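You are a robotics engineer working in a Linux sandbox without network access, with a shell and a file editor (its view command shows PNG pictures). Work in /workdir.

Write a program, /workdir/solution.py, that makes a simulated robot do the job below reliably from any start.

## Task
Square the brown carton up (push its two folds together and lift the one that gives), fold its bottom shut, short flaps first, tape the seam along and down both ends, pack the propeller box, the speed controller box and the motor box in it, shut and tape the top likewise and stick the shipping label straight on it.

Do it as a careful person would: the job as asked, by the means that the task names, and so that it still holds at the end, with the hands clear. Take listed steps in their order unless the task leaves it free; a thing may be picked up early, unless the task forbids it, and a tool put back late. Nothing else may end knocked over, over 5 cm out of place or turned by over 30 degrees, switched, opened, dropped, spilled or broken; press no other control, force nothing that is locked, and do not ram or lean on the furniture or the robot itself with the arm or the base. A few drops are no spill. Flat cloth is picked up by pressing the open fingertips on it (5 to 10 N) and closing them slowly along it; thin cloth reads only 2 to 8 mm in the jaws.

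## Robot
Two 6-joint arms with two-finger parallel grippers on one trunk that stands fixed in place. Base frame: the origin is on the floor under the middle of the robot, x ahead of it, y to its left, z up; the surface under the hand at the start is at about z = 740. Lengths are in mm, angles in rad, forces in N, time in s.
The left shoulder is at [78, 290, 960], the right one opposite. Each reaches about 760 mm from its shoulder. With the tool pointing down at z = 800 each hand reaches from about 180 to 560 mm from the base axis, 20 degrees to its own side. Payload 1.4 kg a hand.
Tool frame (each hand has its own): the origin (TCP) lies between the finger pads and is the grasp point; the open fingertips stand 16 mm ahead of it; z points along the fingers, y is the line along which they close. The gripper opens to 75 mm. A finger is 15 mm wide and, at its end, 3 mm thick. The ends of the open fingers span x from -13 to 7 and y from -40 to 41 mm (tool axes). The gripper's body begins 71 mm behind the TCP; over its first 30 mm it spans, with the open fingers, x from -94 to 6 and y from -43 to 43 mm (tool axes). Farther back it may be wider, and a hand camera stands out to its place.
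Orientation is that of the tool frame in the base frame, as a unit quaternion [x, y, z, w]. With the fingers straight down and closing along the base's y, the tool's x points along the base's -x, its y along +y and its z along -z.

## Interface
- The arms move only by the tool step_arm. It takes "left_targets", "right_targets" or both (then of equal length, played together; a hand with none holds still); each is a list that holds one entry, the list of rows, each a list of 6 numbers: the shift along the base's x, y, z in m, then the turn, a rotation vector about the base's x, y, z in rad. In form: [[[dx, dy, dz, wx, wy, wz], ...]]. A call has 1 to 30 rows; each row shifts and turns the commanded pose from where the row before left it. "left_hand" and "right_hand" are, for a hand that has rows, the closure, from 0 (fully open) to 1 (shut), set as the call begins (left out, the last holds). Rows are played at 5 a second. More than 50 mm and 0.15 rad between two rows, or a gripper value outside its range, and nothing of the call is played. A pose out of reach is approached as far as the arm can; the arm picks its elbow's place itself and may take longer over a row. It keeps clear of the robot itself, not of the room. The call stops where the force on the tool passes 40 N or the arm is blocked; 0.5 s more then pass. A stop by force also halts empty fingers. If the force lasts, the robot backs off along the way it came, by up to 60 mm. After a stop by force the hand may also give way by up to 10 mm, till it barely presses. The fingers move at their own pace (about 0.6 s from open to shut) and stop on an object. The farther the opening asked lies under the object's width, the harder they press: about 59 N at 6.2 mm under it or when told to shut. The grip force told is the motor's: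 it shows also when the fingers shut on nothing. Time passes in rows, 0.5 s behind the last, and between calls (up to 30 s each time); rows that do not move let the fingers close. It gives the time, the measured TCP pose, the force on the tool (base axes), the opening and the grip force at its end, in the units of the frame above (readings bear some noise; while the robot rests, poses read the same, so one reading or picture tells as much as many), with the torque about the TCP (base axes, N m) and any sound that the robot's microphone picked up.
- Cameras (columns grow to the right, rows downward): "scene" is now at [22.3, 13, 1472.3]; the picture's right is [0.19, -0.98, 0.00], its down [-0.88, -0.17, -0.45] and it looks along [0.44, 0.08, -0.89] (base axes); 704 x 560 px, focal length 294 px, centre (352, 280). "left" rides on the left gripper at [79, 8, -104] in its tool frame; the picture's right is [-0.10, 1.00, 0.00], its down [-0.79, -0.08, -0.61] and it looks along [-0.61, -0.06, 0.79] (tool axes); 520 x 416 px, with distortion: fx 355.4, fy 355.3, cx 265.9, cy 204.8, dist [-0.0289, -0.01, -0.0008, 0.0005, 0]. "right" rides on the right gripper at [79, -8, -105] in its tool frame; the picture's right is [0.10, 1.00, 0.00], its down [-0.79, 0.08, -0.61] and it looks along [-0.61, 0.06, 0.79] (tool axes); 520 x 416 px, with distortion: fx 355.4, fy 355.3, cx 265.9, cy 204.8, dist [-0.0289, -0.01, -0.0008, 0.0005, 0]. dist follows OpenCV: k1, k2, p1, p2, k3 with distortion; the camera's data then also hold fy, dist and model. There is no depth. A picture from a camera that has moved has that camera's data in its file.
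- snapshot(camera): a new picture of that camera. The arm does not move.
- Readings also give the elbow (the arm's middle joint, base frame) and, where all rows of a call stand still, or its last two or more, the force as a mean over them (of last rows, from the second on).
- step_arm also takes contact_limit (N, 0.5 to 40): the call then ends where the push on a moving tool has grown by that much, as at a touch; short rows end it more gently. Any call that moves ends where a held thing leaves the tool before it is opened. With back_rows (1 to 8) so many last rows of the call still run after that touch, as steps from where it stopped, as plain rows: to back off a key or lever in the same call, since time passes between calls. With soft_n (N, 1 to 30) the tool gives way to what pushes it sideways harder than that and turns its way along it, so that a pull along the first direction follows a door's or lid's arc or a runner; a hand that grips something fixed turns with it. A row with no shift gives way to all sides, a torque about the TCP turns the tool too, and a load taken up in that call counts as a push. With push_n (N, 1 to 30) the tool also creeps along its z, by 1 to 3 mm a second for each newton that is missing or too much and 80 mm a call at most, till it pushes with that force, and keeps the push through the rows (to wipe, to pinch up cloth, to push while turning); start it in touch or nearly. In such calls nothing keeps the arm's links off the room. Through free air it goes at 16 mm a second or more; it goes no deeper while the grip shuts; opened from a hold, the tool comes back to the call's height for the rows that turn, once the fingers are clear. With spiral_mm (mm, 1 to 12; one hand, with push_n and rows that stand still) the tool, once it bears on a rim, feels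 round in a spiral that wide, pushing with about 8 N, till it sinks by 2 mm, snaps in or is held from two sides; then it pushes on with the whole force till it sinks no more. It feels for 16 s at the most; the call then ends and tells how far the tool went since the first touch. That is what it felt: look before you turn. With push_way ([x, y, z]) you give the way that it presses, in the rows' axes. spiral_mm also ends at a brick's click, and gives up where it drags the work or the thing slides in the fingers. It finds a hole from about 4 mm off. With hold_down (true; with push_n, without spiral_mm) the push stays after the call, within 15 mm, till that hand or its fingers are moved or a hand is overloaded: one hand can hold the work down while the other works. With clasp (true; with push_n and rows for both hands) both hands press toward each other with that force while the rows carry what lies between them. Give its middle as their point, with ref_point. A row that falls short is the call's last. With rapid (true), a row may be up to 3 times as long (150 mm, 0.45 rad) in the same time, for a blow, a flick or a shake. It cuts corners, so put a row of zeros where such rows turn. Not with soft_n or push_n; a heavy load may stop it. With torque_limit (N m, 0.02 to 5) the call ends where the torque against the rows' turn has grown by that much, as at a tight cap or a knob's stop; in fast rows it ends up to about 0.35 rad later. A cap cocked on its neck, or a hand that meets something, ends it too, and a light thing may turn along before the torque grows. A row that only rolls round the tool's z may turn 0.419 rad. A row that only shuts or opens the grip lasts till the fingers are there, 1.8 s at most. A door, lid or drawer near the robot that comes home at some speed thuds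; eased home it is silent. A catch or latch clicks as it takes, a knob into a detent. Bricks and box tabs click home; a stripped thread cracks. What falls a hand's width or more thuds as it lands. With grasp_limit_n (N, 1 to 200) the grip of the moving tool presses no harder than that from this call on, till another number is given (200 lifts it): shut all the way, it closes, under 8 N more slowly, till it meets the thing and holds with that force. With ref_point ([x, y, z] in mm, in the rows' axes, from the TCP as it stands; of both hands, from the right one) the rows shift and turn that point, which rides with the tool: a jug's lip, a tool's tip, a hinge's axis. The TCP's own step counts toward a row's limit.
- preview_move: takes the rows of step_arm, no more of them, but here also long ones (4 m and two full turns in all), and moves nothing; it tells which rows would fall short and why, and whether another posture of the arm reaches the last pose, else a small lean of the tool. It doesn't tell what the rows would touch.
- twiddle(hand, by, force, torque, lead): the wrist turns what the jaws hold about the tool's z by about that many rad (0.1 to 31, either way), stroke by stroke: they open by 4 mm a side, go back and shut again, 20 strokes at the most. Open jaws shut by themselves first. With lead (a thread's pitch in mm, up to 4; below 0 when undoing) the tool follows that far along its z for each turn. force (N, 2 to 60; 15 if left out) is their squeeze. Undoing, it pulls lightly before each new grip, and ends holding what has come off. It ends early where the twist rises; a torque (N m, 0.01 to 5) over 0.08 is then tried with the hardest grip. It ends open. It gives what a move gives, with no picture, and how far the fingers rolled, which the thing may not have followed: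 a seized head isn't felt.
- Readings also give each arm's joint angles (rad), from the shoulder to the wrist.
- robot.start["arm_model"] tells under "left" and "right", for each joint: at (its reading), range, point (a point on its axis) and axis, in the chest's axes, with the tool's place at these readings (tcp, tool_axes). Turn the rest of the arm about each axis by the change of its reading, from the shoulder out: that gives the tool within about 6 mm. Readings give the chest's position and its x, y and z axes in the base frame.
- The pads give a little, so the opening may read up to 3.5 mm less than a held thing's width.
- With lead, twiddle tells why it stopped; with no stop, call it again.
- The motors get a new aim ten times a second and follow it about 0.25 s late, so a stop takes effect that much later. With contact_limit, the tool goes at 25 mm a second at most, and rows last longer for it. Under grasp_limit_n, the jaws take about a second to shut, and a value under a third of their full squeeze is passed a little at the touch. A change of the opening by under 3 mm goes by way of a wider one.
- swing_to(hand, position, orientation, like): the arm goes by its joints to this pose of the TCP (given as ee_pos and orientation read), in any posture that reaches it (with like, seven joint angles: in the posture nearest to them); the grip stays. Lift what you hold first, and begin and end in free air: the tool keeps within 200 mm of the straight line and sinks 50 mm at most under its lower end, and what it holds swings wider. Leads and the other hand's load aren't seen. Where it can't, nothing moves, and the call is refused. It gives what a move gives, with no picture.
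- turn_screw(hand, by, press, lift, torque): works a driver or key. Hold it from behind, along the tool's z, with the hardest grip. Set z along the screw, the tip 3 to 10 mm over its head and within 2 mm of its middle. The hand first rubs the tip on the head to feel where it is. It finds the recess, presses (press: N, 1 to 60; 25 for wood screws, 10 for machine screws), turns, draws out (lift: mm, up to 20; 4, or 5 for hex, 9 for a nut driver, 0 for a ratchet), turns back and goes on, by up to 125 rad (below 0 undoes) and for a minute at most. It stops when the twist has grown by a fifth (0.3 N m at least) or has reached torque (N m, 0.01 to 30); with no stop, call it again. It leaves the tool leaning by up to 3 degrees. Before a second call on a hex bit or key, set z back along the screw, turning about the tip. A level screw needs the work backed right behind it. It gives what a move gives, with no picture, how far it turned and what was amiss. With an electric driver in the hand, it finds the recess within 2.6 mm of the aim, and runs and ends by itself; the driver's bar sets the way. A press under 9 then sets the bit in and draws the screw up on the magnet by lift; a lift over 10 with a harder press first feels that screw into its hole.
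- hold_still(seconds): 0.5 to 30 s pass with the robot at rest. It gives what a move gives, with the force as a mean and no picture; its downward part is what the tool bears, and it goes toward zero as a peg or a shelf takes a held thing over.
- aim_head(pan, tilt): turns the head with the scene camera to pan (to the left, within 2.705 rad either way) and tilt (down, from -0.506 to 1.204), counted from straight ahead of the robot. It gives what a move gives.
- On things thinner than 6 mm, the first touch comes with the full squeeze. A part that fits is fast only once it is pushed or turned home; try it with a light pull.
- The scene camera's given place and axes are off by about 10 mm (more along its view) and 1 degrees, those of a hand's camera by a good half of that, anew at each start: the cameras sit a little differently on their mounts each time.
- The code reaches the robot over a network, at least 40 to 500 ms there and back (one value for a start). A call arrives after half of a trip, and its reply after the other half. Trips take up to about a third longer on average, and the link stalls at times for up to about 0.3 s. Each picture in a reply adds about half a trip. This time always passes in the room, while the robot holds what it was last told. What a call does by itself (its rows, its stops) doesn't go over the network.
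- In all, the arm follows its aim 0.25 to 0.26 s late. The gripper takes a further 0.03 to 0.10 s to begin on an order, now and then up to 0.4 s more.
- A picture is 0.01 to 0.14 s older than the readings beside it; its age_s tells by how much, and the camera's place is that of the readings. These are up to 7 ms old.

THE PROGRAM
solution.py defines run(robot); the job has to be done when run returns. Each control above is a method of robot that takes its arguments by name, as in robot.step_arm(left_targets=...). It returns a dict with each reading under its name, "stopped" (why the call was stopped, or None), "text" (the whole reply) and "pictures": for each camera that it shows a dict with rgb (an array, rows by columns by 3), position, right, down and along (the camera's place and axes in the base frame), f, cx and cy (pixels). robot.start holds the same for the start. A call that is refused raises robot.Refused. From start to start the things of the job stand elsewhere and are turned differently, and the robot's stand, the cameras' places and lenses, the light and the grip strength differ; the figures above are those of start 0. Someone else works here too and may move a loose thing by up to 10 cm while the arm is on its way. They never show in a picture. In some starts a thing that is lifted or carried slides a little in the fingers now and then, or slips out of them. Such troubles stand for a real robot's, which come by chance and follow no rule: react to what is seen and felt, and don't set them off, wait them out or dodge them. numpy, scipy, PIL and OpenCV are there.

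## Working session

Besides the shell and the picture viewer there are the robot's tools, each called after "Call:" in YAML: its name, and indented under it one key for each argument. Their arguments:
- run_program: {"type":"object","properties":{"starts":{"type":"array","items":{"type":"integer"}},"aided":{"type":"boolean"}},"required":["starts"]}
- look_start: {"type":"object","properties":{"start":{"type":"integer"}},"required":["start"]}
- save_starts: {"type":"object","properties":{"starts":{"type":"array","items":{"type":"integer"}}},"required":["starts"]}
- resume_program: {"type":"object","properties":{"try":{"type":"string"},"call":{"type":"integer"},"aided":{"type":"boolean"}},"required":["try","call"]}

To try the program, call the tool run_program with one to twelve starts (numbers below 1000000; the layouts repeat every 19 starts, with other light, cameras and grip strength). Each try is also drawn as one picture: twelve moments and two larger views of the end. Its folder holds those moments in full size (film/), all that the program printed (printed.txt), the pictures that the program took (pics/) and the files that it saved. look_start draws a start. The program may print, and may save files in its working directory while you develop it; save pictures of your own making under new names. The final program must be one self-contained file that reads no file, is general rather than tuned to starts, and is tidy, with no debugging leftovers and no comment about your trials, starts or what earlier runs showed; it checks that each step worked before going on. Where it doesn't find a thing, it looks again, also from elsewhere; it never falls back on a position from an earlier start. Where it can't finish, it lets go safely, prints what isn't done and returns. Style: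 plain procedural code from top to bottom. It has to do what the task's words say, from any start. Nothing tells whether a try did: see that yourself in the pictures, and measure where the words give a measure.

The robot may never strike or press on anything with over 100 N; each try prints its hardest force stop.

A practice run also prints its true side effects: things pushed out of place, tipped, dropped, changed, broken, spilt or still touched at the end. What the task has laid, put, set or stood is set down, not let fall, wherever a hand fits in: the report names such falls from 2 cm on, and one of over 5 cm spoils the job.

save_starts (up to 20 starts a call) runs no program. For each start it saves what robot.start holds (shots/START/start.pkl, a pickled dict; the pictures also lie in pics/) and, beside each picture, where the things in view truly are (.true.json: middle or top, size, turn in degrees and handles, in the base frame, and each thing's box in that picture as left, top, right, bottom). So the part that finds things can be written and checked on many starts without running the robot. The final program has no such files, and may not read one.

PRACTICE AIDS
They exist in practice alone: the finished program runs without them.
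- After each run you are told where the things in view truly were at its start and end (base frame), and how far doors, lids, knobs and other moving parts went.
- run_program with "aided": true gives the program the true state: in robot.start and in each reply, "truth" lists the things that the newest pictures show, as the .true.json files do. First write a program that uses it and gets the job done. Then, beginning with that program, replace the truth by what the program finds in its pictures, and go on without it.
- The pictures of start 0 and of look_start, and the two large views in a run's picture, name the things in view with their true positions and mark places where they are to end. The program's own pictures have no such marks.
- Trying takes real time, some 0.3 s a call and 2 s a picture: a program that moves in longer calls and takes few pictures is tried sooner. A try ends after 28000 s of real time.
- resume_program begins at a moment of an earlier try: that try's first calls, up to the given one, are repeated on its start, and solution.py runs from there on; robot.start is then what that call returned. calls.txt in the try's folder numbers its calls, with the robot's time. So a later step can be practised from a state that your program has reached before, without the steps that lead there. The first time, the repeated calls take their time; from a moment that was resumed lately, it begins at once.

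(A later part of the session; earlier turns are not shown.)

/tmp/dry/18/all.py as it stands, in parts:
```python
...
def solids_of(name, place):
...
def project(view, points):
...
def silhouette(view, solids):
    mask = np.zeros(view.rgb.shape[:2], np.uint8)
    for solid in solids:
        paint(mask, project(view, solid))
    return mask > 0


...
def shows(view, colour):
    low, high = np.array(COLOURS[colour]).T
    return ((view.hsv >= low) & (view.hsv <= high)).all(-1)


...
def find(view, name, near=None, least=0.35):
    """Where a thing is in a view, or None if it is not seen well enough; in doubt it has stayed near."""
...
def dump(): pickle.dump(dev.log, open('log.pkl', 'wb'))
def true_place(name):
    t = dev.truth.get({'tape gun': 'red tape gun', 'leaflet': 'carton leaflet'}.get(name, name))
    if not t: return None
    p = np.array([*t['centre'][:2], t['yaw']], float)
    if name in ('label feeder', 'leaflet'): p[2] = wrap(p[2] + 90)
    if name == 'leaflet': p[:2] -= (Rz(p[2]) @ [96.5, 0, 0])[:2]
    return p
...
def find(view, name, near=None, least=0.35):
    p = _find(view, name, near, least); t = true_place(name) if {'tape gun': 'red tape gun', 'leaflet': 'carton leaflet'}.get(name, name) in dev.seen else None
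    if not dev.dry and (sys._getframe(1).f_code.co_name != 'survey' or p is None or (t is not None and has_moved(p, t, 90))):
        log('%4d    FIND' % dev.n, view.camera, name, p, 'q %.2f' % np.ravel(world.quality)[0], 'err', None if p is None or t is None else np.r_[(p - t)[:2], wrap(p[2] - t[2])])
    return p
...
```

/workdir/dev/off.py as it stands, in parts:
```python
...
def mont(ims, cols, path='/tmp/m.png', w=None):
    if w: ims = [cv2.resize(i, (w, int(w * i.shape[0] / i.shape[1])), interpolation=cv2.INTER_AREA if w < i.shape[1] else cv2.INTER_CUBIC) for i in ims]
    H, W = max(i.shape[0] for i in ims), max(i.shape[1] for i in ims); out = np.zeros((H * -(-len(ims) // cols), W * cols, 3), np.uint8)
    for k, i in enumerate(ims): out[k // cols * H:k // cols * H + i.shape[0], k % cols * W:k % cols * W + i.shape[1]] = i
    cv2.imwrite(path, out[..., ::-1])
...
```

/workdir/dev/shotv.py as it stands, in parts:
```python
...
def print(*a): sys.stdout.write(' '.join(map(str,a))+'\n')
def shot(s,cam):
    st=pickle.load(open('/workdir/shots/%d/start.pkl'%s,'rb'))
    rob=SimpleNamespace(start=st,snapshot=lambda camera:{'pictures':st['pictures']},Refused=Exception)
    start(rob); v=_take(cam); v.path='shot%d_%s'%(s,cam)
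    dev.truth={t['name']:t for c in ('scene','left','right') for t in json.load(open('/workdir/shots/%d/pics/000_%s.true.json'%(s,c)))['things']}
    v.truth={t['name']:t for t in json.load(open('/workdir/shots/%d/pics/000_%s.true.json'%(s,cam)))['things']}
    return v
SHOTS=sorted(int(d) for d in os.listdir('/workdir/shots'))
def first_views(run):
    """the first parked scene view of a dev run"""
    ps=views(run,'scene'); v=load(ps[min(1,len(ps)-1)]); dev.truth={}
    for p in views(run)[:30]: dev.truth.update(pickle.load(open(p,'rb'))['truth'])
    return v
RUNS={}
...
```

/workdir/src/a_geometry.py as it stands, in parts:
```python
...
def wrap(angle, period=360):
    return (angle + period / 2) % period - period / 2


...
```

View /tmp/blk.png

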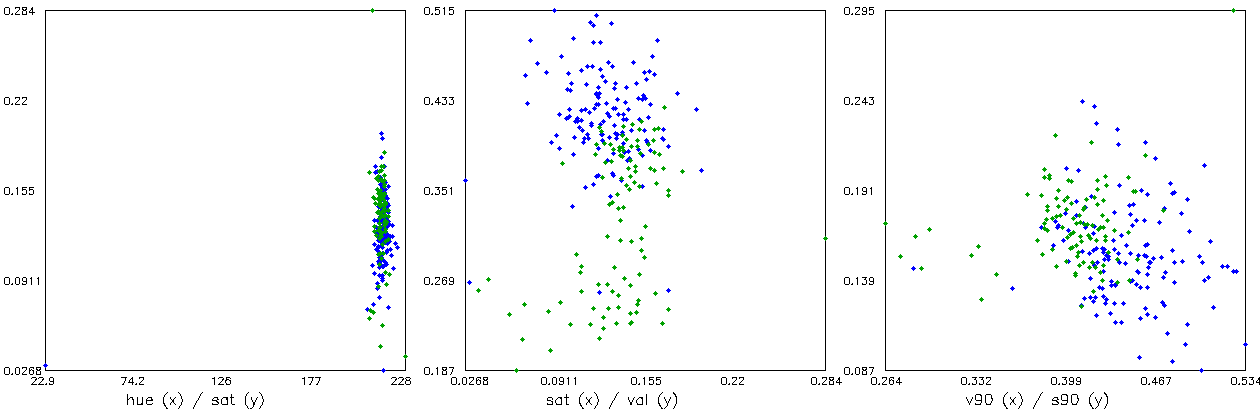

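```bash
cd /workdir; ls; wc -l src/*.py; cat src/e_vision.py
```

```text
__pycache__
dev
pics
runs
shots
solution.py
src
start0
   131 src/a_geometry.py
   107 src/b_things.py
   177 src/c_arms.py
   249 src/d_motion.py
   282 src/e_vision.py
   125 src/f_finding.py
    95 src/g_looking.py
   105 src/h_planning.py
   255 src/i_handling.py
   412 src/j_carton.py
   420 src/k_taping.py
   110 src/z_run.py
  2468 total


# ------------------------------------------------------------------ seeing

# The ranges of hue, saturation and brightness; the table's brightness is 1.
COLOURS = {'card': ((25, 45), (.2, .85), (.08, 2)), 'tape': ((22, 38), (.54, 1), (.15, 2)),
           'red': ((-14, 11), (.33, 1), (.15, 2)), 'orange': ((11, 26), (.28, 1), (.2, 2)),
           'green': ((120, 170), (.22, 1), (.12, 2)), 'blue': ((198, 235), (.28, 1), (.27, 2)),
           'slate': ((180, 260), (.06, .36), (.08, .6)), 'dark': ((-60, 300), (0, .4), (0, .4)),
           'light': ((-60, 300), (0, .16), (.45, 3)), 'drawn': ((20, 48), (.11, .85), (.08, 2))}
HEAD_ERRORS = np.r_[8, 8, 12, [DEG] * 3]


def place_view(view, errors):
    """Give a view its camera's true position and axes, from the errors of its arm or head."""
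    if view.camera == 'scene':
        view.p, view.R = view.read_p + errors[:3], view.read_R @ rotmat(errors[3:])
    else:
        p, R = true_pose(view.camera, view.q, view.load, errors)
        mount_p, mount_R = world.arms[view.camera].mount
        view.p, view.R = p + R @ (mount_p + errors[12:15]), R @ rotmat(errors[15:18]) @ mount_R
    return view


def project(view, points):
    local = (points - view.p) @ view.R
    xy = local[..., :2] / np.maximum(local[..., 2:], 20)
    k1, k2, p1, p2 = view.dist
    r2 = np.minimum((xy ** 2).sum(-1, keepdims=True), 2)
    near = np.clip(xy, -1.5, 1.5)
    skew = 2 * near * (near @ [[p2], [p1]]) + r2 * [p2, p1]
    return (xy * (1 + k1 * r2 + k2 * r2 ** 2) + skew) * view.f + view.centre


def on_plane(view, pixel, z):
    """Where the ray through a pixel meets a height, lens distortion aside."""
    ray = view.R @ np.r_[(pixel - view.centre) / view.f, 1]
    return view.p + ray * (z - view.p[2]) / min(ray[2], -0.05)


def paint(mask, corners, value=1):
    hull = cv2.convexHull((16 * corners).astype(np.int32))
    cv2.fillConvexPoly(mask, hull, value, shift=4)


def silhouette(view, solids):
    mask = np.zeros(view.rgb.shape[:2], np.uint8)
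    for solid in solids:
        paint(mask, project(view, solid))
    return mask > 0


def prepare(view):
    """Balance a view's colours on the grey table and mark what the robot and the glare of its lamp hide."""
    pixels = view.rgb[::4, ::4].reshape(-1, 3).astype(float)
    grey = pixels[np.ptp(pixels, axis=1) <= 0.2 * pixels.max(1)]
    white = np.median(grey[grey.sum(1) >= np.percentile(grey.sum(1), 65)], 0)
    view.image = (view.rgb / white).astype(np.float32)
    view.hsv = cv2.cvtColor(cv2.GaussianBlur(view.image, (0, 0), 0.6), cv2.COLOR_RGB2HSV)
    view.hsv[..., 0] = (view.hsv[..., 0] + 60) % 360 - 60
    hidden = silhouette(view, FIXTURES[:1] + 8 * AHEAD if view.camera == 'scene' else []).astype(np.uint8)
    for hand, spheres in view.arms.items():
        for sphere in spheres[:17] if hand == view.camera else spheres:
            if (sphere[:3] - view.p) @ view.R[:, 2] > sphere[3] + 25:
                across = np.linalg.svd((sphere[:3] - view.p)[None])[2][1:]
                paint(hidden, project(view, sphere[:3] + disc(ZERO, sphere[3], [0])[:, :2] @ across))
    view.hidden = hidden > 0
    view.glare = silhouette(view, [] if view.camera == 'scene' else [disc(view.p, 25, [view.p[2] - 100])])
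    return view


def take(camera):
    picture = world.robot.snapshot(camera=camera)['pictures'][camera]
    view = SimpleNamespace(
        camera=camera, rgb=picture['rgb'], read_p=np.array(picture['position'], float),
        read_R=np.array([picture[key] for key in ('right', 'down', 'along')], float).T,
        f=np.array([picture['f'], picture.get('fy', picture['f'])]),
        centre=np.array([picture['cx'], picture['cy']]), dist=picture.get('dist', np.zeros(4))[:4],
        arms={hand: spheres_now(hand) for hand in HANDS})
    if camera == 'scene':
        return prepare(place_view(view, world.head_errors))
    arm = world.arms[camera]
    R = view.read_R @ arm.mount[1].T
    view.q = inverse_chain(camera, view.read_p - R @ arm.mount[0], R)[0] - BACKLASH * arm.drift
    view.load = joint_load(camera, view.q, arm.goal)
    return prepare(place_view(view, arm.errors))


def shows(view, colour):
    low, high = np.array(COLOURS[colour]).T
    return ((view.hsv >= low) & (view.hsv <= high)).all(-1)


def evidence(view, colour, alike=(), covers=()):
    """For each pixel 1 where it has the colour, -1 where it has not, and 0 where there is doubt."""
    found = shows(view, colour)
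    doubt = np.where(found, silhouette(view, alike),
                     view.hidden | view.glare | shows(view, 'dark') | silhouette(view, covers))
    if colour == 'slate':
        doubt |= view.hidden
    return np.where(doubt, 0, np.where(found, 1, -1)).astype(np.float32)


def blobs(view, marks, z, count=3):
    """The middles of the largest patches of evidence, as places at a height."""
    mask = cv2.morphologyEx((marks > 0).astype(np.uint8), cv2.MORPH_OPEN, np.ones((2, 2)))
    _, _, stats, middles = cv2.connectedComponentsWithStats(mask)
    order = 1 + np.argsort(-stats[1:, 4])
    places = [(on_plane(view, middles[i], z), on_plane(view, middles[i], TABLE + 60))
              for i in order if stats[i, 4] > 20]
    return [p[:2] for p, low in places if 150 < low[0] < 950 and -950 < low[1] < 520][:count]


def scorer(view, marks, around, reach, size=220):
    """A function that sums the evidence under solids, less their holes, near some points."""
    uv = project(view, (around.reshape(-1, 1, 3) + reach * (2 * CUBE - 1) * [1, 1, 0]).reshape(-1, 3))
    low, high = np.maximum(uv.min(0), 0), np.minimum(uv.max(0), marks.shape[::-1])
    scale = size / max(*(high - low), 10)
    patch = cv2.warpAffine(cv2.GaussianBlur(marks, (0, 0), 0.8), scale * np.c_[np.eye(2), -low], (size, size))

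    def score(solids, holes=()):
        mask = np.zeros((size, size), np.uint8)
        for value, parts in ((1, solids), (0, holes)):
            for part in parts:
                paint(mask, (project(view, part) - low) * scale, value)
        return float(cv2.mean(patch, mask)[0] * cv2.countNonZero(mask)) / scale ** 2
    return score


def climb(score, x, steps, halvings=5):
    """The nearest peak of a score, by a pattern search."""
    x, steps = np.array(x, float), np.diag(np.array(steps, float))
    best = score(x)
    for _ in range(halvings):
        for _ in range(12):
            before = best
            for step in np.vstack([steps, -steps]):
                value = score(x + step)
                if value > best:
                    best, x = value, x + step
            if best == before:
                break
        steps /= 2
    return x, best


def outline(view, solids, spacing):
    """Points along the silhouette of boxes: their box, its corners' weights and outward normals."""
    index, weights, normals = [], [], []
    corners = project(view, solids)
    for i, uv in enumerate(corners):
        hull = cv2.convexHull(uv.astype(np.float32), returnPoints=False)[:, 0]
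        for a, b in zip(hull, np.roll(hull, 1)):
            run = uv[b] - uv[a]
            count = int(min(norm(run), 700) / spacing)
            t = (np.arange(count)[:, None] + 0.5) / max(count, 1)
            index += [i] * count
            weights += list((1 - t) * np.eye(8)[a] + t * np.eye(8)[b])
            normals += [unit(run[::-1] * [-1, 1])] * count
    index, weights, normals = np.array(index, int), np.reshape(weights, (-1, 8)), np.reshape(normals, (-1, 2))
    uv = project(view, (weights[:, None] @ solids[index])[:, 0])
    covered = silhouette(view, solids)
    keep = ((uv > 6) & (uv < np.array(covered.shape[::-1]) - 7)).all(1)
    for distance in (2, 3.5, 6):
        x, y = np.round((uv + distance * normals) * keep[:, None]).astype(int).T
        keep &= ~covered[y, x] & ~view.hidden[y, x]
    return index[keep], weights[keep], normals[keep], uv[keep]


def card_edges(view, solids, reach):
    """Where the card really meets a light background along the outline of the boxes."""
    index, weights, normals, uv = outline(view, solids, 4 if view.camera == 'scene' else 8)
    t = np.arange(-reach - 4, reach + 4.1, 0.5)
    at = np.vstack([uv, [0, 0]])[:, None] + t[:, None] * np.vstack([normals, [0, 0]])[:, None]   # never empty
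    layers = np.dstack([view.image[..., 2], shows(view, 'card'), shows(view, 'light')]).astype(np.float32)
    profiles = cv2.blur(cv2.remap(layers, at.astype(np.float32), None, cv2.INTER_LINEAR), (3, 1))
    blue, card, light = np.moveaxis(profiles[:-1], -1, 0)
    rise = blue[:, 9:-7] - blue[:, 7:-9]
    fits = (np.maximum(card[:, :-16], card[:, 3:-13]) > 0.6) & (light[:, 14:-2] > 0.6)
    score = rise * fits * (1 - 0.5 * np.abs(t[8:-8]) / reach)
    row, k = np.arange(len(uv)), 1 + score[:, 1:-1].argmax(1)
    a, b, c = (rise[row, k + d] for d in (-1, 0, 1))
    offset = t[8 + k] + 0.5 * np.clip(0.5 * (a - c) / np.minimum(a - 2 * b + c, -1e-6), -1, 1)
    good = score[row, k] > 0.05
    return SimpleNamespace(view=view, index=index[good], weights=weights[good], normals=normals[good],
                           uv=(uv + offset[:, None] * normals)[good], sought=len(uv))


def edge_misses(edges, solids):
    """By how many pixels the boxes' outline misses each edge point."""
    points = (edges.weights[:, None] @ solids[edges.index])[:, 0]
    return ((project(edges.view, points) - edges.uv) * edges.normals).sum(1)


def softened(misses, scale=0.7):
    """Residuals in which gross misses count for little."""
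    return np.sign(misses) * scale * np.sqrt(np.log1p((misses / scale) ** 2))


def viewpoints(hand, target, distances, room):
    """Many free poses from which the hand's camera has a target in view, and their joints."""
    random = np.random.default_rng(0)
    count = 1500
    R = (Rz(random.uniform(-180, 180, count)) @ Ry(-75 * random.uniform(0, 1, count))
         @ Rz(random.uniform(-180, 180, count)) @ DOWN)
    sight = R @ unit(np.array([-0.42, 0, 0.9]))
    p = target - sight * random.uniform(*distances, (count, 1)) - R @ world.arms[hand].mount[0]
    q, margin = inverse_chain(hand, p, R)
    good = np.flatnonzero((margin > 0.2) & (sight[:, 2] < -0.55))
    spheres = arm_spheres(hand, q[good], 75)
    good = good[(clearance(spheres, np.concatenate([obstacles(), TABLE_TOP])) > room)
                & (sphere_gap(spheres, spheres_now(OTHER[hand])) > 60)]
    return [Goal(p[i], R[i], jaws=75.0) for i in good], q[good]


def spread_views(hand, target, count):
    """Poses that view a target with the arm in postures as unlike as can be, in a short tour."""
    for farthest in (400, 470, 540):
        goals, q = viewpoints(hand, target, (290, farthest), 45)
        if len(goals) > 2 * count:
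            break
    if len(goals) <= count:
        return goals
    q = q * [1.5, 1.5, 1.5, 1, 1, 0.5]
    chosen = [norm(q - q.mean(0), axis=1).argmin()]
    while len(chosen) < count:
        chosen.append(norm(q[:, None] - q[chosen], axis=2).min(1).argmax())
    tour = [chosen.pop(0)]
    while chosen:
        tour.append(chosen.pop(np.abs(q[chosen] - q[tour[-1]])[:, 3:].sum(1).argmin()))
    return [goals[i] for i in tour]


def open_tips(view, errors):
    """Where the ends of the open fingers should lie in their own camera's picture."""
    p, R = true_pose(view.camera, view.q, view.load, errors)
    return project(view, p + grid([3.45], (39.65, -39.65), [16]) @ R.T)


def seen_tips(views):
    """Where those ends do lie: they stay dark in all of a hand's pictures."""
    bright = np.percentile([view.image.max(2) for view in views], 75, axis=0).astype(np.float32)
    tips = []
    for middle in open_tips(views[0], world.arms[views[0].camera].errors):
        dark = cv2.resize(cv2.getRectSubPix(bright, (121, 161), tuple(middle)), None, fx=4, fy=4) < 0.5
        labels = cv2.connectedComponents(dark.astype(np.uint8))[1]
        y, x = np.nonzero(labels == np.bincount(labels[-1], dark[-1]).argmax())
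        top = y < y.min() + 20
        tips.append(middle + (np.array([x[top].mean(), y[top].mean()]) + 0.5) / 4 - [60.5, 80.5])
    return np.array(tips)


def fit_errors(views):
    """The errors of both arms and of the head with which all views show one and the same carton."""
    shape = carton_slabs(world.carton._replace(place=ZERO))
    spread = np.r_[ARM_ERRORS, ARM_ERRORS, HEAD_ERRORS, 100, 100, 100]

    def assume(x):
        errors = dict(zip((*HANDS, 'scene', 'carton'), np.split(x * spread, (24, 48, 54))))
        for view in views:
            place_view(view, errors[view.camera])
        return errors, at_place(shape, world.carton.place + errors['carton'])

    def residuals(x):
        errors, solids = assume(x)
        misses = np.concatenate([edge_misses(found, solids) for found in edges])
        tips_off = np.ravel([open_tips(own[hand][0], errors[hand]) - tips[hand] for hand in HANDS])
        return np.r_[x, 0.4 * softened(misses, reach / 2), 1.2 * softened(tips_off, 2 * reach)]

    own = {hand: [view for view in views if view.camera == hand] for hand in HANDS}
    tips = {hand: seen_tips(own[hand]) for hand in HANDS}
    edges, x = [], np.zeros(57)
    for view in views:
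        score = scorer(view, evidence(view, 'card'), assume(x)[1], 100)
        shift = climb(lambda d: score(at_place(shape, world.carton.place + d[:3]) + d[3] * UP),
                      np.zeros(4), (16, 16, 4, 8))[0]
        edges.append(card_edges(view, at_place(shape, world.carton.place + shift[:3]) + shift[3] * UP, 10))
    for reach in (8, 4, 2):
        x = least_squares(residuals, x, max_nfev=8).x
        errors, solids = assume(x)
        edges = [card_edges(view, solids, reach + 1) for view in views]
    return errors, [np.abs(edge_misses(found, solids)) for found in edges]
```

```bash
cd /workdir; cat src/f_finding.py; cat src/g_looking.py
```

```text
# ------------------------------------------------------------------ finding the things

def looks_of(name):
    """A thing's colour, its parts of that colour, its white parts, and how it may be turned."""
    if name in BOXES:
        length, width, height = BOXES[name]
        xs, ys, top = (-length / 2, length / 2), (-width / 2, width / 2), TABLE + height
        parts = [block(xs, (-0.1 * width, ys[1]), [top]), block(xs, ys, (top - height / 4, top))]
        parts += [block([x], ys, (TABLE, top)) for x in xs]
        stripe = block(xs, (-0.43 * width, -0.1 * width), [top])
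        return BOX_COLOURS[name], parts, [stripe], range(-180, 180, 15)
    if name == 'tape gun':
        hub = disc((39, 9), 36, [GUN_HEIGHT + 24])
        handle = block((-152, -22), (-26.5, -6.5), (GUN_HEIGHT - 14, GUN_HEIGHT + 15))
        return 'red', [hub, handle], [], range(-180, 180, 12)
    if name == 'label feeder':
        return 'slate', [FEEDER], [LABEL], range(-75, 76, 15)
    return 'drawn', DRAWINGS, [], range(-40, 41, 8)


def brown_things(without):
    """The things of the carton's colour, as boxes."""
    solids = list(carton_slabs(world.carton)) if world.carton and without != 'carton' else []
    for name, parts in (('tape gun', GUN_SOLIDS[1:] + GUN_HEIGHT * UP), ('leaflet', np.array(DRAWINGS))):
        if name in world.places and name != without:
            solids += list(at_place(parts, world.places[name]))
    return solids


def without_print(view, layer):
    size = 5 if view.camera == 'scene' else 9
    return cv2.morphologyEx(layer, cv2.MORPH_CLOSE, np.ones((size, size)))


def whiteness(view):
    """Evidence for white paper, which is brighter than the table around it."""
    level = (np.clip(view.image.max(2), 0, 2) * 127).astype(np.uint8)
    around = cv2.medianBlur(level, 61 if view.camera == 'scene' else 181) / 127
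    white = without_print(view, view.image.min(2)) > 1.08 * around
    return np.where(view.hidden | view.glare, 0, np.where(white, 1, -1)).astype(np.float32)


def find(view, name, near=None, least=0.35):
    """Where a thing is in a view, or None if it is not seen well enough; in doubt it has stayed near."""
    colour, parts, whites, yaws = looks_of(name)
    distance = np.inf if near is None or view.camera == 'scene' else norm(np.r_[near[:2], TABLE] - view.p)
    covers = [slab for slab in (carton_slabs(world.carton) if world.carton else ())
              if norm(slab.mean(0) - view.p) < distance - 30]
    marks = evidence(view, colour, brown_things(name) if colour == 'drawn' else (), covers)
    white = whiteness(view) if whites else 0 * marks
    if name in BOXES:
        marks, white = without_print(view, marks), np.maximum(white, -0.3)

    def laid(place):
        return [at_place(part, place) for part in parts], [at_place(part, place) for part in whites]

    def area(place):
        solids, holes = laid(place)
        size = scorer(view, np.maximum(marks, ~view.glare), np.vstack(solids), 12)
        return size(solids, holes) + 0.25 * size(holes)

    def doubt(place):
        return pull and pull * min(norm(place[:2] - near[:2]) / 25, 1)

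    def fit(starts, reach, steps):
        around = np.vstack([at_place(np.vstack(parts), place) for place in starts])
        coloured, blank = scorer(view, marks, around, reach), scorer(view, white, around, reach)

        def score(place):
            solids, holes = laid(place)
            return coloured(solids, holes) + (0.5 * blank(holes) if whites else 0) - doubt(place)
        return [climb(score, start, steps, 4) for start in sorted(starts, key=score)[-4:]]

    anchors = [part.mean(0) for part in parts]
    pull = 0.18 * area(near) if distance < np.inf else 0
    fits = [] if near is None else fit([near], 60, (12, 12, 6))
    for patches in zip(*[blobs(view, marks, anchor[2], 4 if name == 'leaflet' else 2) for anchor in anchors]):
        fits += fit([np.r_[middle - (Rz(yaw) @ anchor)[:2], yaw]
                     for middle, anchor in zip(patches, anchors) for yaw in yaws], 30, (6, 6, 6))
    if not fits:
        return None
    place, score = fit([max(fits, key=lambda found: found[1])[0]], 12, (2, 2, 1))[0]
    score += doubt(place)
    world.quality = score / max(area(place), 1)
    return np.r_[place[:2], wrap(place[2])] if score > max(least * area(place), 30) else None


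def shift_carton(view, marks, belief):
    """The carton moved, with its shape as believed, to where it best fits a view; and its score."""
    shape = carton_slabs(belief._replace(place=ZERO))
    starts = [belief.place]
    for middle in blobs(view, marks, shape[..., 2].mean(), 1):
        starts += [np.r_[middle, belief.place[2] + turn] for turn in range(-45, 46, 15)]
    patch = scorer(view, marks, np.vstack([at_place(shape, start) for start in starts]), 60, 300)

    def score(place):
        return patch(at_place(shape, place)) - 0.1 * norm(place - belief.place)
    fits = [climb(score, start, (12, 12, 6), 4) for start in (belief.place, max(starts, key=score))]
    place, best = max(fits, key=lambda found: found[1])
    return belief._replace(place=place), best


def find_carton(view, beliefs):
    """The carton's place and shape in a view, from the shapes that it may have; or None."""
    marks = evidence(view, 'card', brown_things('carton'))
    belief = max((shift_carton(view, marks, belief) for belief in beliefs), key=lambda found: found[1])[0]
    half_open = np.abs(belief.flaps - 45) < 38
    spread = np.r_[30, 30, 15, 10 if belief.wall > 4 else 0.3, np.where(half_open, 10, 2)]
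    patch = scorer(view, marks, carton_slabs(belief), 40)

    def shaped(x):
        x = x * spread
        return Carton(belief.place + x[:3], belief.turns, belief.wall + x[3], belief.flaps + x[4:])

    x, score = climb(lambda x: patch(carton_slabs(shaped(x))) - 4 * x @ x, np.zeros(12),
                     [0.15] * 3 + [1] * 9, 3)
    for reach in (4, 2):
        edges = card_edges(view, carton_slabs(shaped(x)), reach)
        x = least_squares(lambda x: np.r_[x, 0.7 * softened(edge_misses(edges, carton_slabs(shaped(x))))],
                          x, max_nfev=8).x
    area = silhouette(view, carton_slabs(shaped(x))).sum()
    world.quality = score / max(area, 1), len(edges.uv), edges.sought
    return shaped(x) if score > 0.4 * area and len(edges.uv) > 15 else None


# ------------------------------------------------------------------ looking

def lookouts(target):
    """Views of the table from the head, with the arms drawn aside, and then from the hands."""
    for left, right in ((5, 30), (12, 80), (-8, 10), (35, 55)):
        park(left=left, right=right)
        yield take('scene')
    for hand in HANDS:
        if not world.arms[hand].goal.cargo.name:
            for goal in spread_views(hand, target, 3):
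                travel(rest=4, **{hand: goal})
                yield take(hand)
            park()


def seek(name):
    """Look for a thing until it is found."""
    near = world.places.get(name)
    for view in lookouts(np.r_[(400, -100) if near is None else near[:2], TABLE]):
        place = find(view, name, near)
        if place is not None:
            world.places[name] = place
            return
    raise Trouble('the %s is not to be seen' % name)


def has_moved(place, before, period=360):
    return norm(place[:2] - before[:2]) > 12 or abs(wrap(place[2] - before[2], period)) > 8


def survey():
    """Find the carton afresh, and with it the other things that are in view; gives that view."""
    for view in lookouts(np.r_[world.carton.place[:2], TABLE + 60]):
        carton = find_carton(view, [world.carton] + world.maybe)
        if carton:
            break
    else:
        raise Trouble('the carton is not to be seen')
    world.carton, world.maybe = carton, []
    for name in loose_things() + ['label feeder']:
        place = find(view, name, world.places[name])
        if place is not None and has_moved(place, world.places[name], 90):
            world.places[name] = place
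    return view


def make_sure_of_carton():
    """Check, with the hands close by, that the carton is still where it was seen."""
    view = take('scene')
    carton = shift_carton(view, evidence(view, 'card', brown_things('carton')), world.carton)[0]
    if has_moved(carton.place, world.carton.place):
        world.carton = carton
        raise Trouble('the carton has moved')


def take_stock():
    """Find all the things, and learn from the flat carton how the arms and cameras are off."""
    world.reply = world.robot.aim_head(pan=-0.3, tilt=1.08)
    world.carton = None
    seek('tape gun')
    world.carton = Carton(np.array([400.0, -200.0, 0.0]), FLAT, 2.0, np.zeros(8))
    for view in lookouts(np.r_[world.carton.place[:2], TABLE]):
        carton = find_carton(view, [world.carton])
        if carton and view.camera == 'scene':
            world.carton = world.carton._replace(place=carton.place)
            break
    else:
        raise Trouble('the carton is not to be seen')
    for name in ('leaflet', 'label feeder', *BOXES):
        seek(name)

    views = [view]
    for hand in HANDS:
        for goal in spread_views(hand, np.r_[world.carton.place[:2], TABLE], 12):
            travel(rest=4, **{hand: goal})
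            views.append(take(hand))
        park()
    make_sure_of_carton()
    errors, misses = fit_errors(views)
    if np.median(np.concatenate(misses)) > 0.8:
        raise Trouble('the views of the carton do not agree')
    world.head_errors = errors['scene']
    for hand in HANDS:
        world.arms[hand].errors = errors[hand]
        adopt(hand)

    world.carton = world.carton._replace(place=world.carton.place + errors['carton'])
    for name in list(world.places):
        seek(name)

    # The table is trusted to reach as far to the front as the things do, and well past the gun.
    corners = obstacles('leaflet')[len(FIXTURES):].reshape(-1, 3)
    world.front, world.right = max(corners[:, 0].min(), 190), min(world.places['tape gun'][1] - 290, -750)
```

```bash
cd /workdir; cat dev/shotv.py; cat /tmp/c1.py; cat src/b_things.py
```

```text
"""views of saved starts and of dev runs, with true places"""
exec(open('/workdir/dev/off.py').read())
import json
def print(*a): sys.stdout.write(' '.join(map(str,a))+'\n')
def shot(s,cam):
    st=pickle.load(open('/workdir/shots/%d/start.pkl'%s,'rb'))
    rob=SimpleNamespace(start=st,snapshot=lambda camera:{'pictures':st['pictures']},Refused=Exception)
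    start(rob); v=_take(cam); v.path='shot%d_%s'%(s,cam)
    dev.truth={t['name']:t for c in ('scene','left','right') for t in json.load(open('/workdir/shots/%d/pics/000_%s.true.json'%(s,c)))['things']}
    v.truth={t['name']:t for t in json.load(open('/workdir/shots/%d/pics/000_%s.true.json'%(s,cam)))['things']}
    return v
SHOTS=sorted(int(d) for d in os.listdir('/workdir/shots'))
def first_views(run):
    """the first parked scene view of a dev run"""
    ps=views(run,'scene'); v=load(ps[min(1,len(ps)-1)]); dev.truth={}
    for p in views(run)[:30]: dev.truth.update(pickle.load(open(p,'rb'))['truth'])
    return v
RUNS={}
for d in sorted(glob.glob('/workdir/runs/0[4-6]*_start*')):
    r=os.path.basename(d); vs=views(r,'scene')
    if vs and int(os.path.basename(vs[0])[:4])<6 and pickle.load(open(vs[0],'rb'))['truth']: RUNS[int(r.split('start')[1])]=r
exec(open('/workdir/dev/shotv.py').read()); exec(open('/workdir/dev/scat.py').read())
rows=[]
def stat(v,tag):
    p=true_place('label feeder')
    if p is None: return
    m=silhouette(v,[at_place(FEEDER,p)])&~v.hidden
    m&=v.hsv[...,2]<0.6
    m=cv2.erode(m.astype(np.uint8),np.ones((3,3)))>0
    if m.sum()<(300 if v.camera=='scene' else 2500): return
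    h=np.median(v.hsv[m],0); rgb=np.median(v.image[m],0)
    rows.append((tag,v.camera,h,rgb,shows(v,'slate')[m].mean(),np.percentile(v.hsv[m][:,2],90),np.percentile(v.hsv[m][:,1],90)))
for s in SHOTS:
    for cam in ('scene','left'): stat(shot(s,cam),s)
for s,r in RUNS.items(): stat(first_views(r),r)
rows.sort(key=lambda r:r[4])
print(len(rows))
for r in rows[:30]: print(r[0],r[1],r[2].round(2).tolist(),r[3].round(3).tolist(),'%.2f %.2f %.2f'%r[4:])
S=lambda f,g:[([f(r) for r in rows if (r[1]=='scene')==b],[g(r) for r in rows if (r[1]=='scene')==b],c,2) for b,c in((True,(255,0,0)),(False,(0,160,0)))]
scatter([('hue','sat',S(lambda r:r[2][0],lambda r:r[2][1])),('sat','val',S(lambda r:r[2][1],lambda r:r[2][2])),('v90','s90',S(lambda r:r[5],lambda r:r[6]))],'/tmp/blk.png')


# ------------------------------------------------------------------ the things

LENGTH, WIDTH, CARD, FLAP = 210.0, 140.0, 3.6, 70.7
HINGE = (48.0, 44.0, 48.0, 44.0)   # half the height of the front, right, back and left wall
FLAT, INVERTED, LYING, UPRIGHT = range(4)   # quarter turns away from the robot

# wall: the angle between a long and a short wall. flaps: bottom four, then top four; 90 is shut.
Carton = namedtuple('Carton', 'place turns wall flaps')

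BOXES = {'propeller box': (140.0, 44.0, 28.0),
         'speed controller box': (78.0, 50.0, 26.0),
         'motor box': (56.0, 56.0, 42.0)}
BOX_COLOURS = dict(zip(BOXES, ('orange', 'green', 'blue')))
BOX_MASS, BOX_SQUEEZE = 0.08, 20

# The tape gun in its own frame, as it lies on its side with the handle behind.
GUN_HEIGHT = TABLE + 29
GUN_ROLLER = np.array([143.0, -50.0, 0.0])
GUN_HANDLE, GUN_MASS, GUN_MIDDLE = 23.0, 0.45, np.array([20.0, 0.0, 0.0])
GUN_SOLIDS = np.array([block((-152, -16), (-28, -5), (-29, 16)),
                       block((-16, 94), (-46, 64), (-29, 25)),
                       block((94, 155), (-62, -10), (-29, 25))])
GUN_SPHERES = np.array([(39 + 30 * cos(a), 9 + 30 * sin(a), 0, 30) for a in range(0, 360, 60)]
                       + [(143, -50, z, 14) for z in (-14, 14)]
                       + [(110, -30, z, 18) for z in (-10, 10)]
                       + [(x, -16.5, 0, 17) for x in range(-140, -20, 25)], float)

# The feeder in its own frame, with the label standing out toward the robot.
FEEDER = block((-53, 57), (-59, 59), (TABLE, TABLE + 75))
LABEL_END = np.array([-83.0, 0.0, TABLE + 75])
LABEL = block((-83, 17), (-30, 30), (TABLE + 75, TABLE + 75.2))

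# The leaflet leans back from the middle of its lower edge.
LEAFLET_SLOPE = np.array([0.589, 0.0, 0.808])
LEAFLET = slab((0, -210, TABLE), 328 * LEAFLET_SLOPE, 420 * LEFT, (8.1, 0, -5.9))
DRAWINGS = [slab(TABLE * UP + (up - 27) * LEAFLET_SLOPE + (left - width / 2) * LEFT,
                 54 * LEAFLET_SLOPE, width * LEFT, ZERO)
            for left, up, width in ((-102, 44, 100), (100, 47, 80), (150, 133, 62), (49, 135, 78),
                                    (-53, 127, 64), (150, 215, 54), (47, 222, 54), (-55, 226, 48),
                                    (-157, 227, 60))]

# The robot's own base plate, body and camera post, and the side wall of the room.
FIXTURES = np.array([block((-70, 156), (-403, 403), (875, 893)),
                     block((-70, 150), (-450, 450), (TABLE, 840)),
                     block((-60, 20), (-40, 40), (890, 1500)),
                     block((-300, 900), (520, 540), (0, 1600))])
GUARDED = block((-70, 161), (-460, 460), (TABLE, 852))[None]   # the robot takes no aim in here
TABLE_TOP = block((150, 1000), (-950, 550), (TABLE - 40, TABLE))[None]


def carton_slabs(carton):
    """The carton's four walls and eight flaps as it rests on the table."""
    side = WIDTH * np.array([0, -cos(carton.wall), sin(carton.wall)])
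    corners = np.cumsum([LENGTH / 2 * LEFT - side / 2, -LENGTH * LEFT, side, LENGTH * LEFT, -side], 0)
    slabs = np.zeros((12, 8, 3))
    for k in range(4):
        start, run = corners[k], corners[k + 1] - corners[k]
        along = unit(run)
        out = np.array([0, -along[2], along[1]])
        slabs[k] = slab(start - HINGE[k] * AHEAD, run, 2 * HINGE[k] * AHEAD, CARD * out)
        for index, end in ((k, -AHEAD), (k + 4, AHEAD)):
            angle = carton.flaps[index]
            face = out * cos(angle) + end * sin(angle)
            slabs[4 + index] = slab(start + CARD * along + HINGE[k] * end + CARD / 2 * (out - face),
                                    run - 2 * CARD * along, FLAP * (end * cos(angle) - out * sin(angle)),
                                    CARD * face)
    slabs = slabs @ Ry(90 * carton.turns).T
    slabs[..., 2] += TABLE - slabs[..., 2].min()
    return at_place(slabs, carton.place)


def with_flaps(carton, indices, angle):
    flaps = np.array(carton.flaps, float)
    flaps[list(indices)] = angle
    return carton._replace(flaps=flaps)


def box_solid(name, place):
    length, width, height = BOXES[name]
    return at_place(block((-length / 2, length / 2), (-width / 2, width / 2),
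                          (TABLE, TABLE + height)), place)


def solids_of(name, place):
    if name in BOXES:
        return box_solid(name, place)[None]
    if name == 'tape gun':
        return at_place(GUN_SOLIDS + GUN_HEIGHT * UP, place)
    if name == 'label feeder':
        return at_place(np.array([FEEDER, LABEL]), place)
    return at_place(LEAFLET[None], place)


def obstacles(*without):
    """Everything that stands on the table, and the fixtures, as boxes."""
    solids = [FIXTURES] + [solids_of(name, place) for name, place in world.places.items()
                           if name not in without]
    if world.carton and 'carton' not in without:
        solids += [carton_slabs(carton) for carton in [world.carton] + world.maybe]
    return np.concatenate(solids)


def loose_things():
    """The things on the table that may be put aside."""
    return [name for name in (*BOXES, 'tape gun') if name in world.places]
```

```bash
cd /workdir; cat dev/off.py; cat > /tmp/ev.py <<'EOF'
exec(open('/workdir/dev/shotv.py').read())
import time
def ev(names, extra=lambda: None, which=None):
    rows=[]
    for tag in (which or (SHOTS+list(RUNS.values()))):
        v=shot(tag,'scene') if isinstance(tag,int) else first_views(tag)
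        world.carton=None; world.places={}
        for name in names:
            p=true_place(name)
            if p is None: continue
            world.quality=-1
            f=find(v,name,None,least=0)
            m=silhouette(v,solids_of(name,p)); hid=(m&v.hidden).sum()/max(m.sum(),1)
            e=(np.inf,np.inf) if f is None else (norm(f[:2]-p[:2]),abs(wrap(f[2]-p[2],90 if name=='motor box' else 180 if name in BOXES else 360)))
            rows.append((tag,name,world.quality,e[0],e[1],hid))
    return rows
EOF
cat > /tmp/ev1.py <<'EOF'
exec(open('/tmp/ev.py').read())
t=time.time()
rows=ev(['label feeder'])
print(len(rows),time.time()-t)
rows.sort(key=lambda r:r[2])
for r in rows[:30]: print(r[0],'q %.2f  err %.0f %.0f hid %.2f'%r[2:])
print('worst err')
rows.sort(key=lambda r:-r[3])
for r in rows[:15]: print(r[0],'q %.2f  err %.0f %.0f hid %.2f'%r[2:])
EOF
timeout 550 python3 /tmp/ev1.py
```

```text
"""offline: exec src + overlay in this namespace, load dumped views"""
import glob, os, sys, pickle
os.makedirs('/tmp/off', exist_ok=True); os.chdir('/tmp/off')
exec(compile(''.join(open(f).read() for f in sorted(glob.glob('/workdir/src/*.py')) + ['/workdir/dev/overlay.py']), 'src', 'exec'))
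def load(path, setworld=True):
    d = pickle.load(open(path, 'rb')); v = SimpleNamespace(**d['view']); v.rgb = cv2.imdecode(d['png'], 1); v.truth = d['truth']; v.path = path
    v.world = d['world']
    if setworld: vars(world).update(vars(unplain(d['world'])))
    if 'prepare' in globals(): prepare(v)
    return v
def views(run, cam=''): return sorted(glob.glob('/workdir/runs/%s/views/*%s.pkl' % (run, cam)))
def mont(ims, cols, path='/tmp/m.png', w=None):
    if w: ims = [cv2.resize(i, (w, int(w * i.shape[0] / i.shape[1])), interpolation=cv2.INTER_AREA if w < i.shape[1] else cv2.INTER_CUBIC) for i in ims]
    H, W = max(i.shape[0] for i in ims), max(i.shape[1] for i in ims); out = np.zeros((H * -(-len(ims) // cols), W * cols, 3), np.uint8)
    for k, i in enumerate(ims): out[k // cols * H:k // cols * H + i.shape[0], k % cols * W:k % cols * W + i.shape[1]] = i
    cv2.imwrite(path, out[..., ::-1])
S8 = (1, 2, 4, 6, 9, 12, 14, 18)
def calibrated(s):
    """views of run 042 with their calibrated cameras, moved into the true frame"""
    E = pickle.load(open('/workdir/dev/cal042.pkl', 'rb'))[s]; vs = [load(p) for p in views('042_start%d' % s)]
    L = {e[0]: e for e in pickle.load(open('/workdir/runs/042_start%d/log.pkl' % s, 'rb'))}; dev.truth = {}
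    c = np.r_[E['true'][:2], 0]; R = Rz(-E['carton'][2])
    for v in vs:
        if v.camera != 'scene': v.q = v.q - BACKLASH * L[v.n][4][v.camera][2]
        place_view(v, E[v.camera]); v.p = c + R @ (v.p - c - E['carton'] * [1, 1, 0]); v.R = R @ v.R; dev.truth.update(v.truth)
    return vs
def ortho(v, place, z, half, k=3, R=None):
    g = np.stack(np.meshgrid(np.arange(-half[0] * k, half[0] * k), -np.arange(-half[1] * k, half[1] * k)), -1) / k
    P = np.dstack([g, 0 * g[..., 0]]); P = at_place((P if R is None else P @ R.T) + np.array(z if np.ndim(z) else [0, 0, z]), place)
    return cv2.remap(v.rgb, project(v, P).astype(np.float32), None, cv2.INTER_CUBIC)
def ticks(im, k, step=10):
    im = im.copy(); h, w = im.shape[:2]
    for t in range(-300, 301, step):
        c = (255, 255, 0) if t % 50 == 0 else (0, 255, 255); l = 14 if t % 50 == 0 else 7
        for y in (0, h // 2 - l // 2, h - l): cv2.line(im, (int(w // 2 + t * k), y), (int(w // 2 + t * k), y + l), c)
        for x in (0, w // 2 - l // 2, w - l): cv2.line(im, (x, int(h // 2 + t * k)), (x + l, int(h // 2 + t * k)), c)
    return im
180 46.172163248062134
18 q -1.00  err inf inf hid 0.99
37 q -1.00  err inf inf hid 0.99
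1044 q -1.00  err inf inf hid 1.00
1063 q -1.00  err inf inf hid 0.97
1082 q -1.00  err inf inf hid 0.98
1041 q -0.89  err inf inf hid 0.00
1065 q -0.04  err inf inf hid 0.99
1027 q -0.03  err inf inf hid 0.94
1090 q 0.01  err 378 179 hid 1.00
1008 q 0.02  err 767 68 hid 0.99
1038 q 0.02  err 327 162 hid 0.73
1076 q 0.02  err 84 78 hid 0.68
0 q 0.02  err 100 46 hid 0.56
1054 q 0.03  err 405 155 hid 0.99
28 q 0.04  err 37 86 hid 0.93
1058 q 0.05  err 394 177 hid 0.59
1087 q 0.05  err 89 58 hid 0.98
1047 q 0.06  err 26 53 hid 0.74
1006 q 0.06  err 67 15 hid 0.76
23 q 0.06  err 398 156 hid 0.96
1011 q 0.06  err 392 165 hid 0.93
1064 q 0.06  err 410 179 hid 0.84
1014 q 0.06  err 384 178 hid 0.95
1071 q 0.06  err 92 70 hid 0.92
17 q 0.07  err 31 84 hid 0.50
1073 q 0.08  err 19 4 hid 0.72
1 q 0.09  err 52 108 hid 0.99
1049 q 0.09  err 552 60 hid 0.91
1033 q 0.09  err 79 86 hid 0.69
1037 q 0.10  err 39 139 hid 0.75
worst err
18 q -1.00  err inf inf hid 0.99
37 q -1.00  err inf inf hid 0.99
1044 q -1.00  err inf inf hid 1.00
1063 q -1.00  err inf inf hid 0.97
1082 q -1.00  err inf inf hid 0.98
1041 q -0.89  err inf inf hid 0.00
1065 q -0.04  err inf inf hid 0.99
1027 q -0.03  err inf inf hid 0.94
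1008 q 0.02  err 767 68 hid 0.99
1066 q 0.16  err 744 51 hid 0.68
1049 q 0.09  err 552 60 hid 0.91
1064 q 0.06  err 410 179 hid 0.84
1054 q 0.03  err 405 155 hid 0.99
23 q 0.06  err 398 156 hid 0.96
1058 q 0.05  err 394 177 hid 0.59
```

```bash
cd /workdir; cat > /tmp/ev2.py <<'EOF'
exec(open('/tmp/ev.py').read())
vis=[]
for tag in SHOTS+list(RUNS.values()):
    v=shot(tag,'scene') if isinstance(tag,int) else first_views(tag)
    p=true_place('label feeder')
    if p is None: continue
    m=silhouette(v,solids_of('label feeder',p)); hid=(m&v.hidden).sum()/max(m.sum(),1)
    if hid<0.15: vis.append(tag)
pickle.dump(vis,open('/tmp/vis.pkl','wb'))
rows=ev(['label feeder'],which=vis)
print(len(rows))
rows.sort(key=lambda r:r[2])
for r in rows[:16]: print(r[0],'q %.2f  err %.0f %.0f hid %.2f'%r[2:])
ims=[]
for r in rows[:8]:
    tag=r[0]; v=shot(tag,'scene') if isinstance(tag,int) else first_views(tag)
    p=true_place('label feeder'); uv=project(v,np.r_[p[:2],TABLE+40]).astype(int)
    x0,y0=max(uv[0]-60,0),max(uv[1]-60,0)
    im=(np.clip(v.image,0,1.4)/1.4*255).astype(np.uint8)[y0:y0+120,x0:x0+120]
    ims.append(im); ims.append(np.dstack([shows(v,'slate')*255,shows(v,'dark')*255,v.hidden*255]).astype(np.uint8)[y0:y0+120,x0:x0+120])
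mont(ims,4,w=300)
EOF
timeout 550 python3 /tmp/ev2.py
```

```text
115
1041 q -0.89  err inf inf hid 0.00
1077 q 0.13  err 8 1 hid 0.00
064_start128 q 0.16  err 3 0 hid 0.00
1043 q 0.21  err 13 4 hid 0.00
1098 q 0.26  err 14 1 hid 0.00
061_start108 q 0.40  err 9 0 hid 0.00
24 q 0.43  err 17 1 hid 0.00
1062 q 0.45  err 7 2 hid 0.00
1035 q 0.46  err 3 2 hid 0.00
25 q 0.46  err 12 1 hid 0.00
059_start63 q 0.48  err 5 0 hid 0.00
064_start121 q 0.48  err 19 2 hid 0.00
057_start51 q 0.49  err 5 0 hid 0.00
1004 q 0.49  err 13 1 hid 0.00
1005 q 0.50  err 4 1 hid 0.06
059_start67 q 0.50  err 9 1 hid 0.00
```

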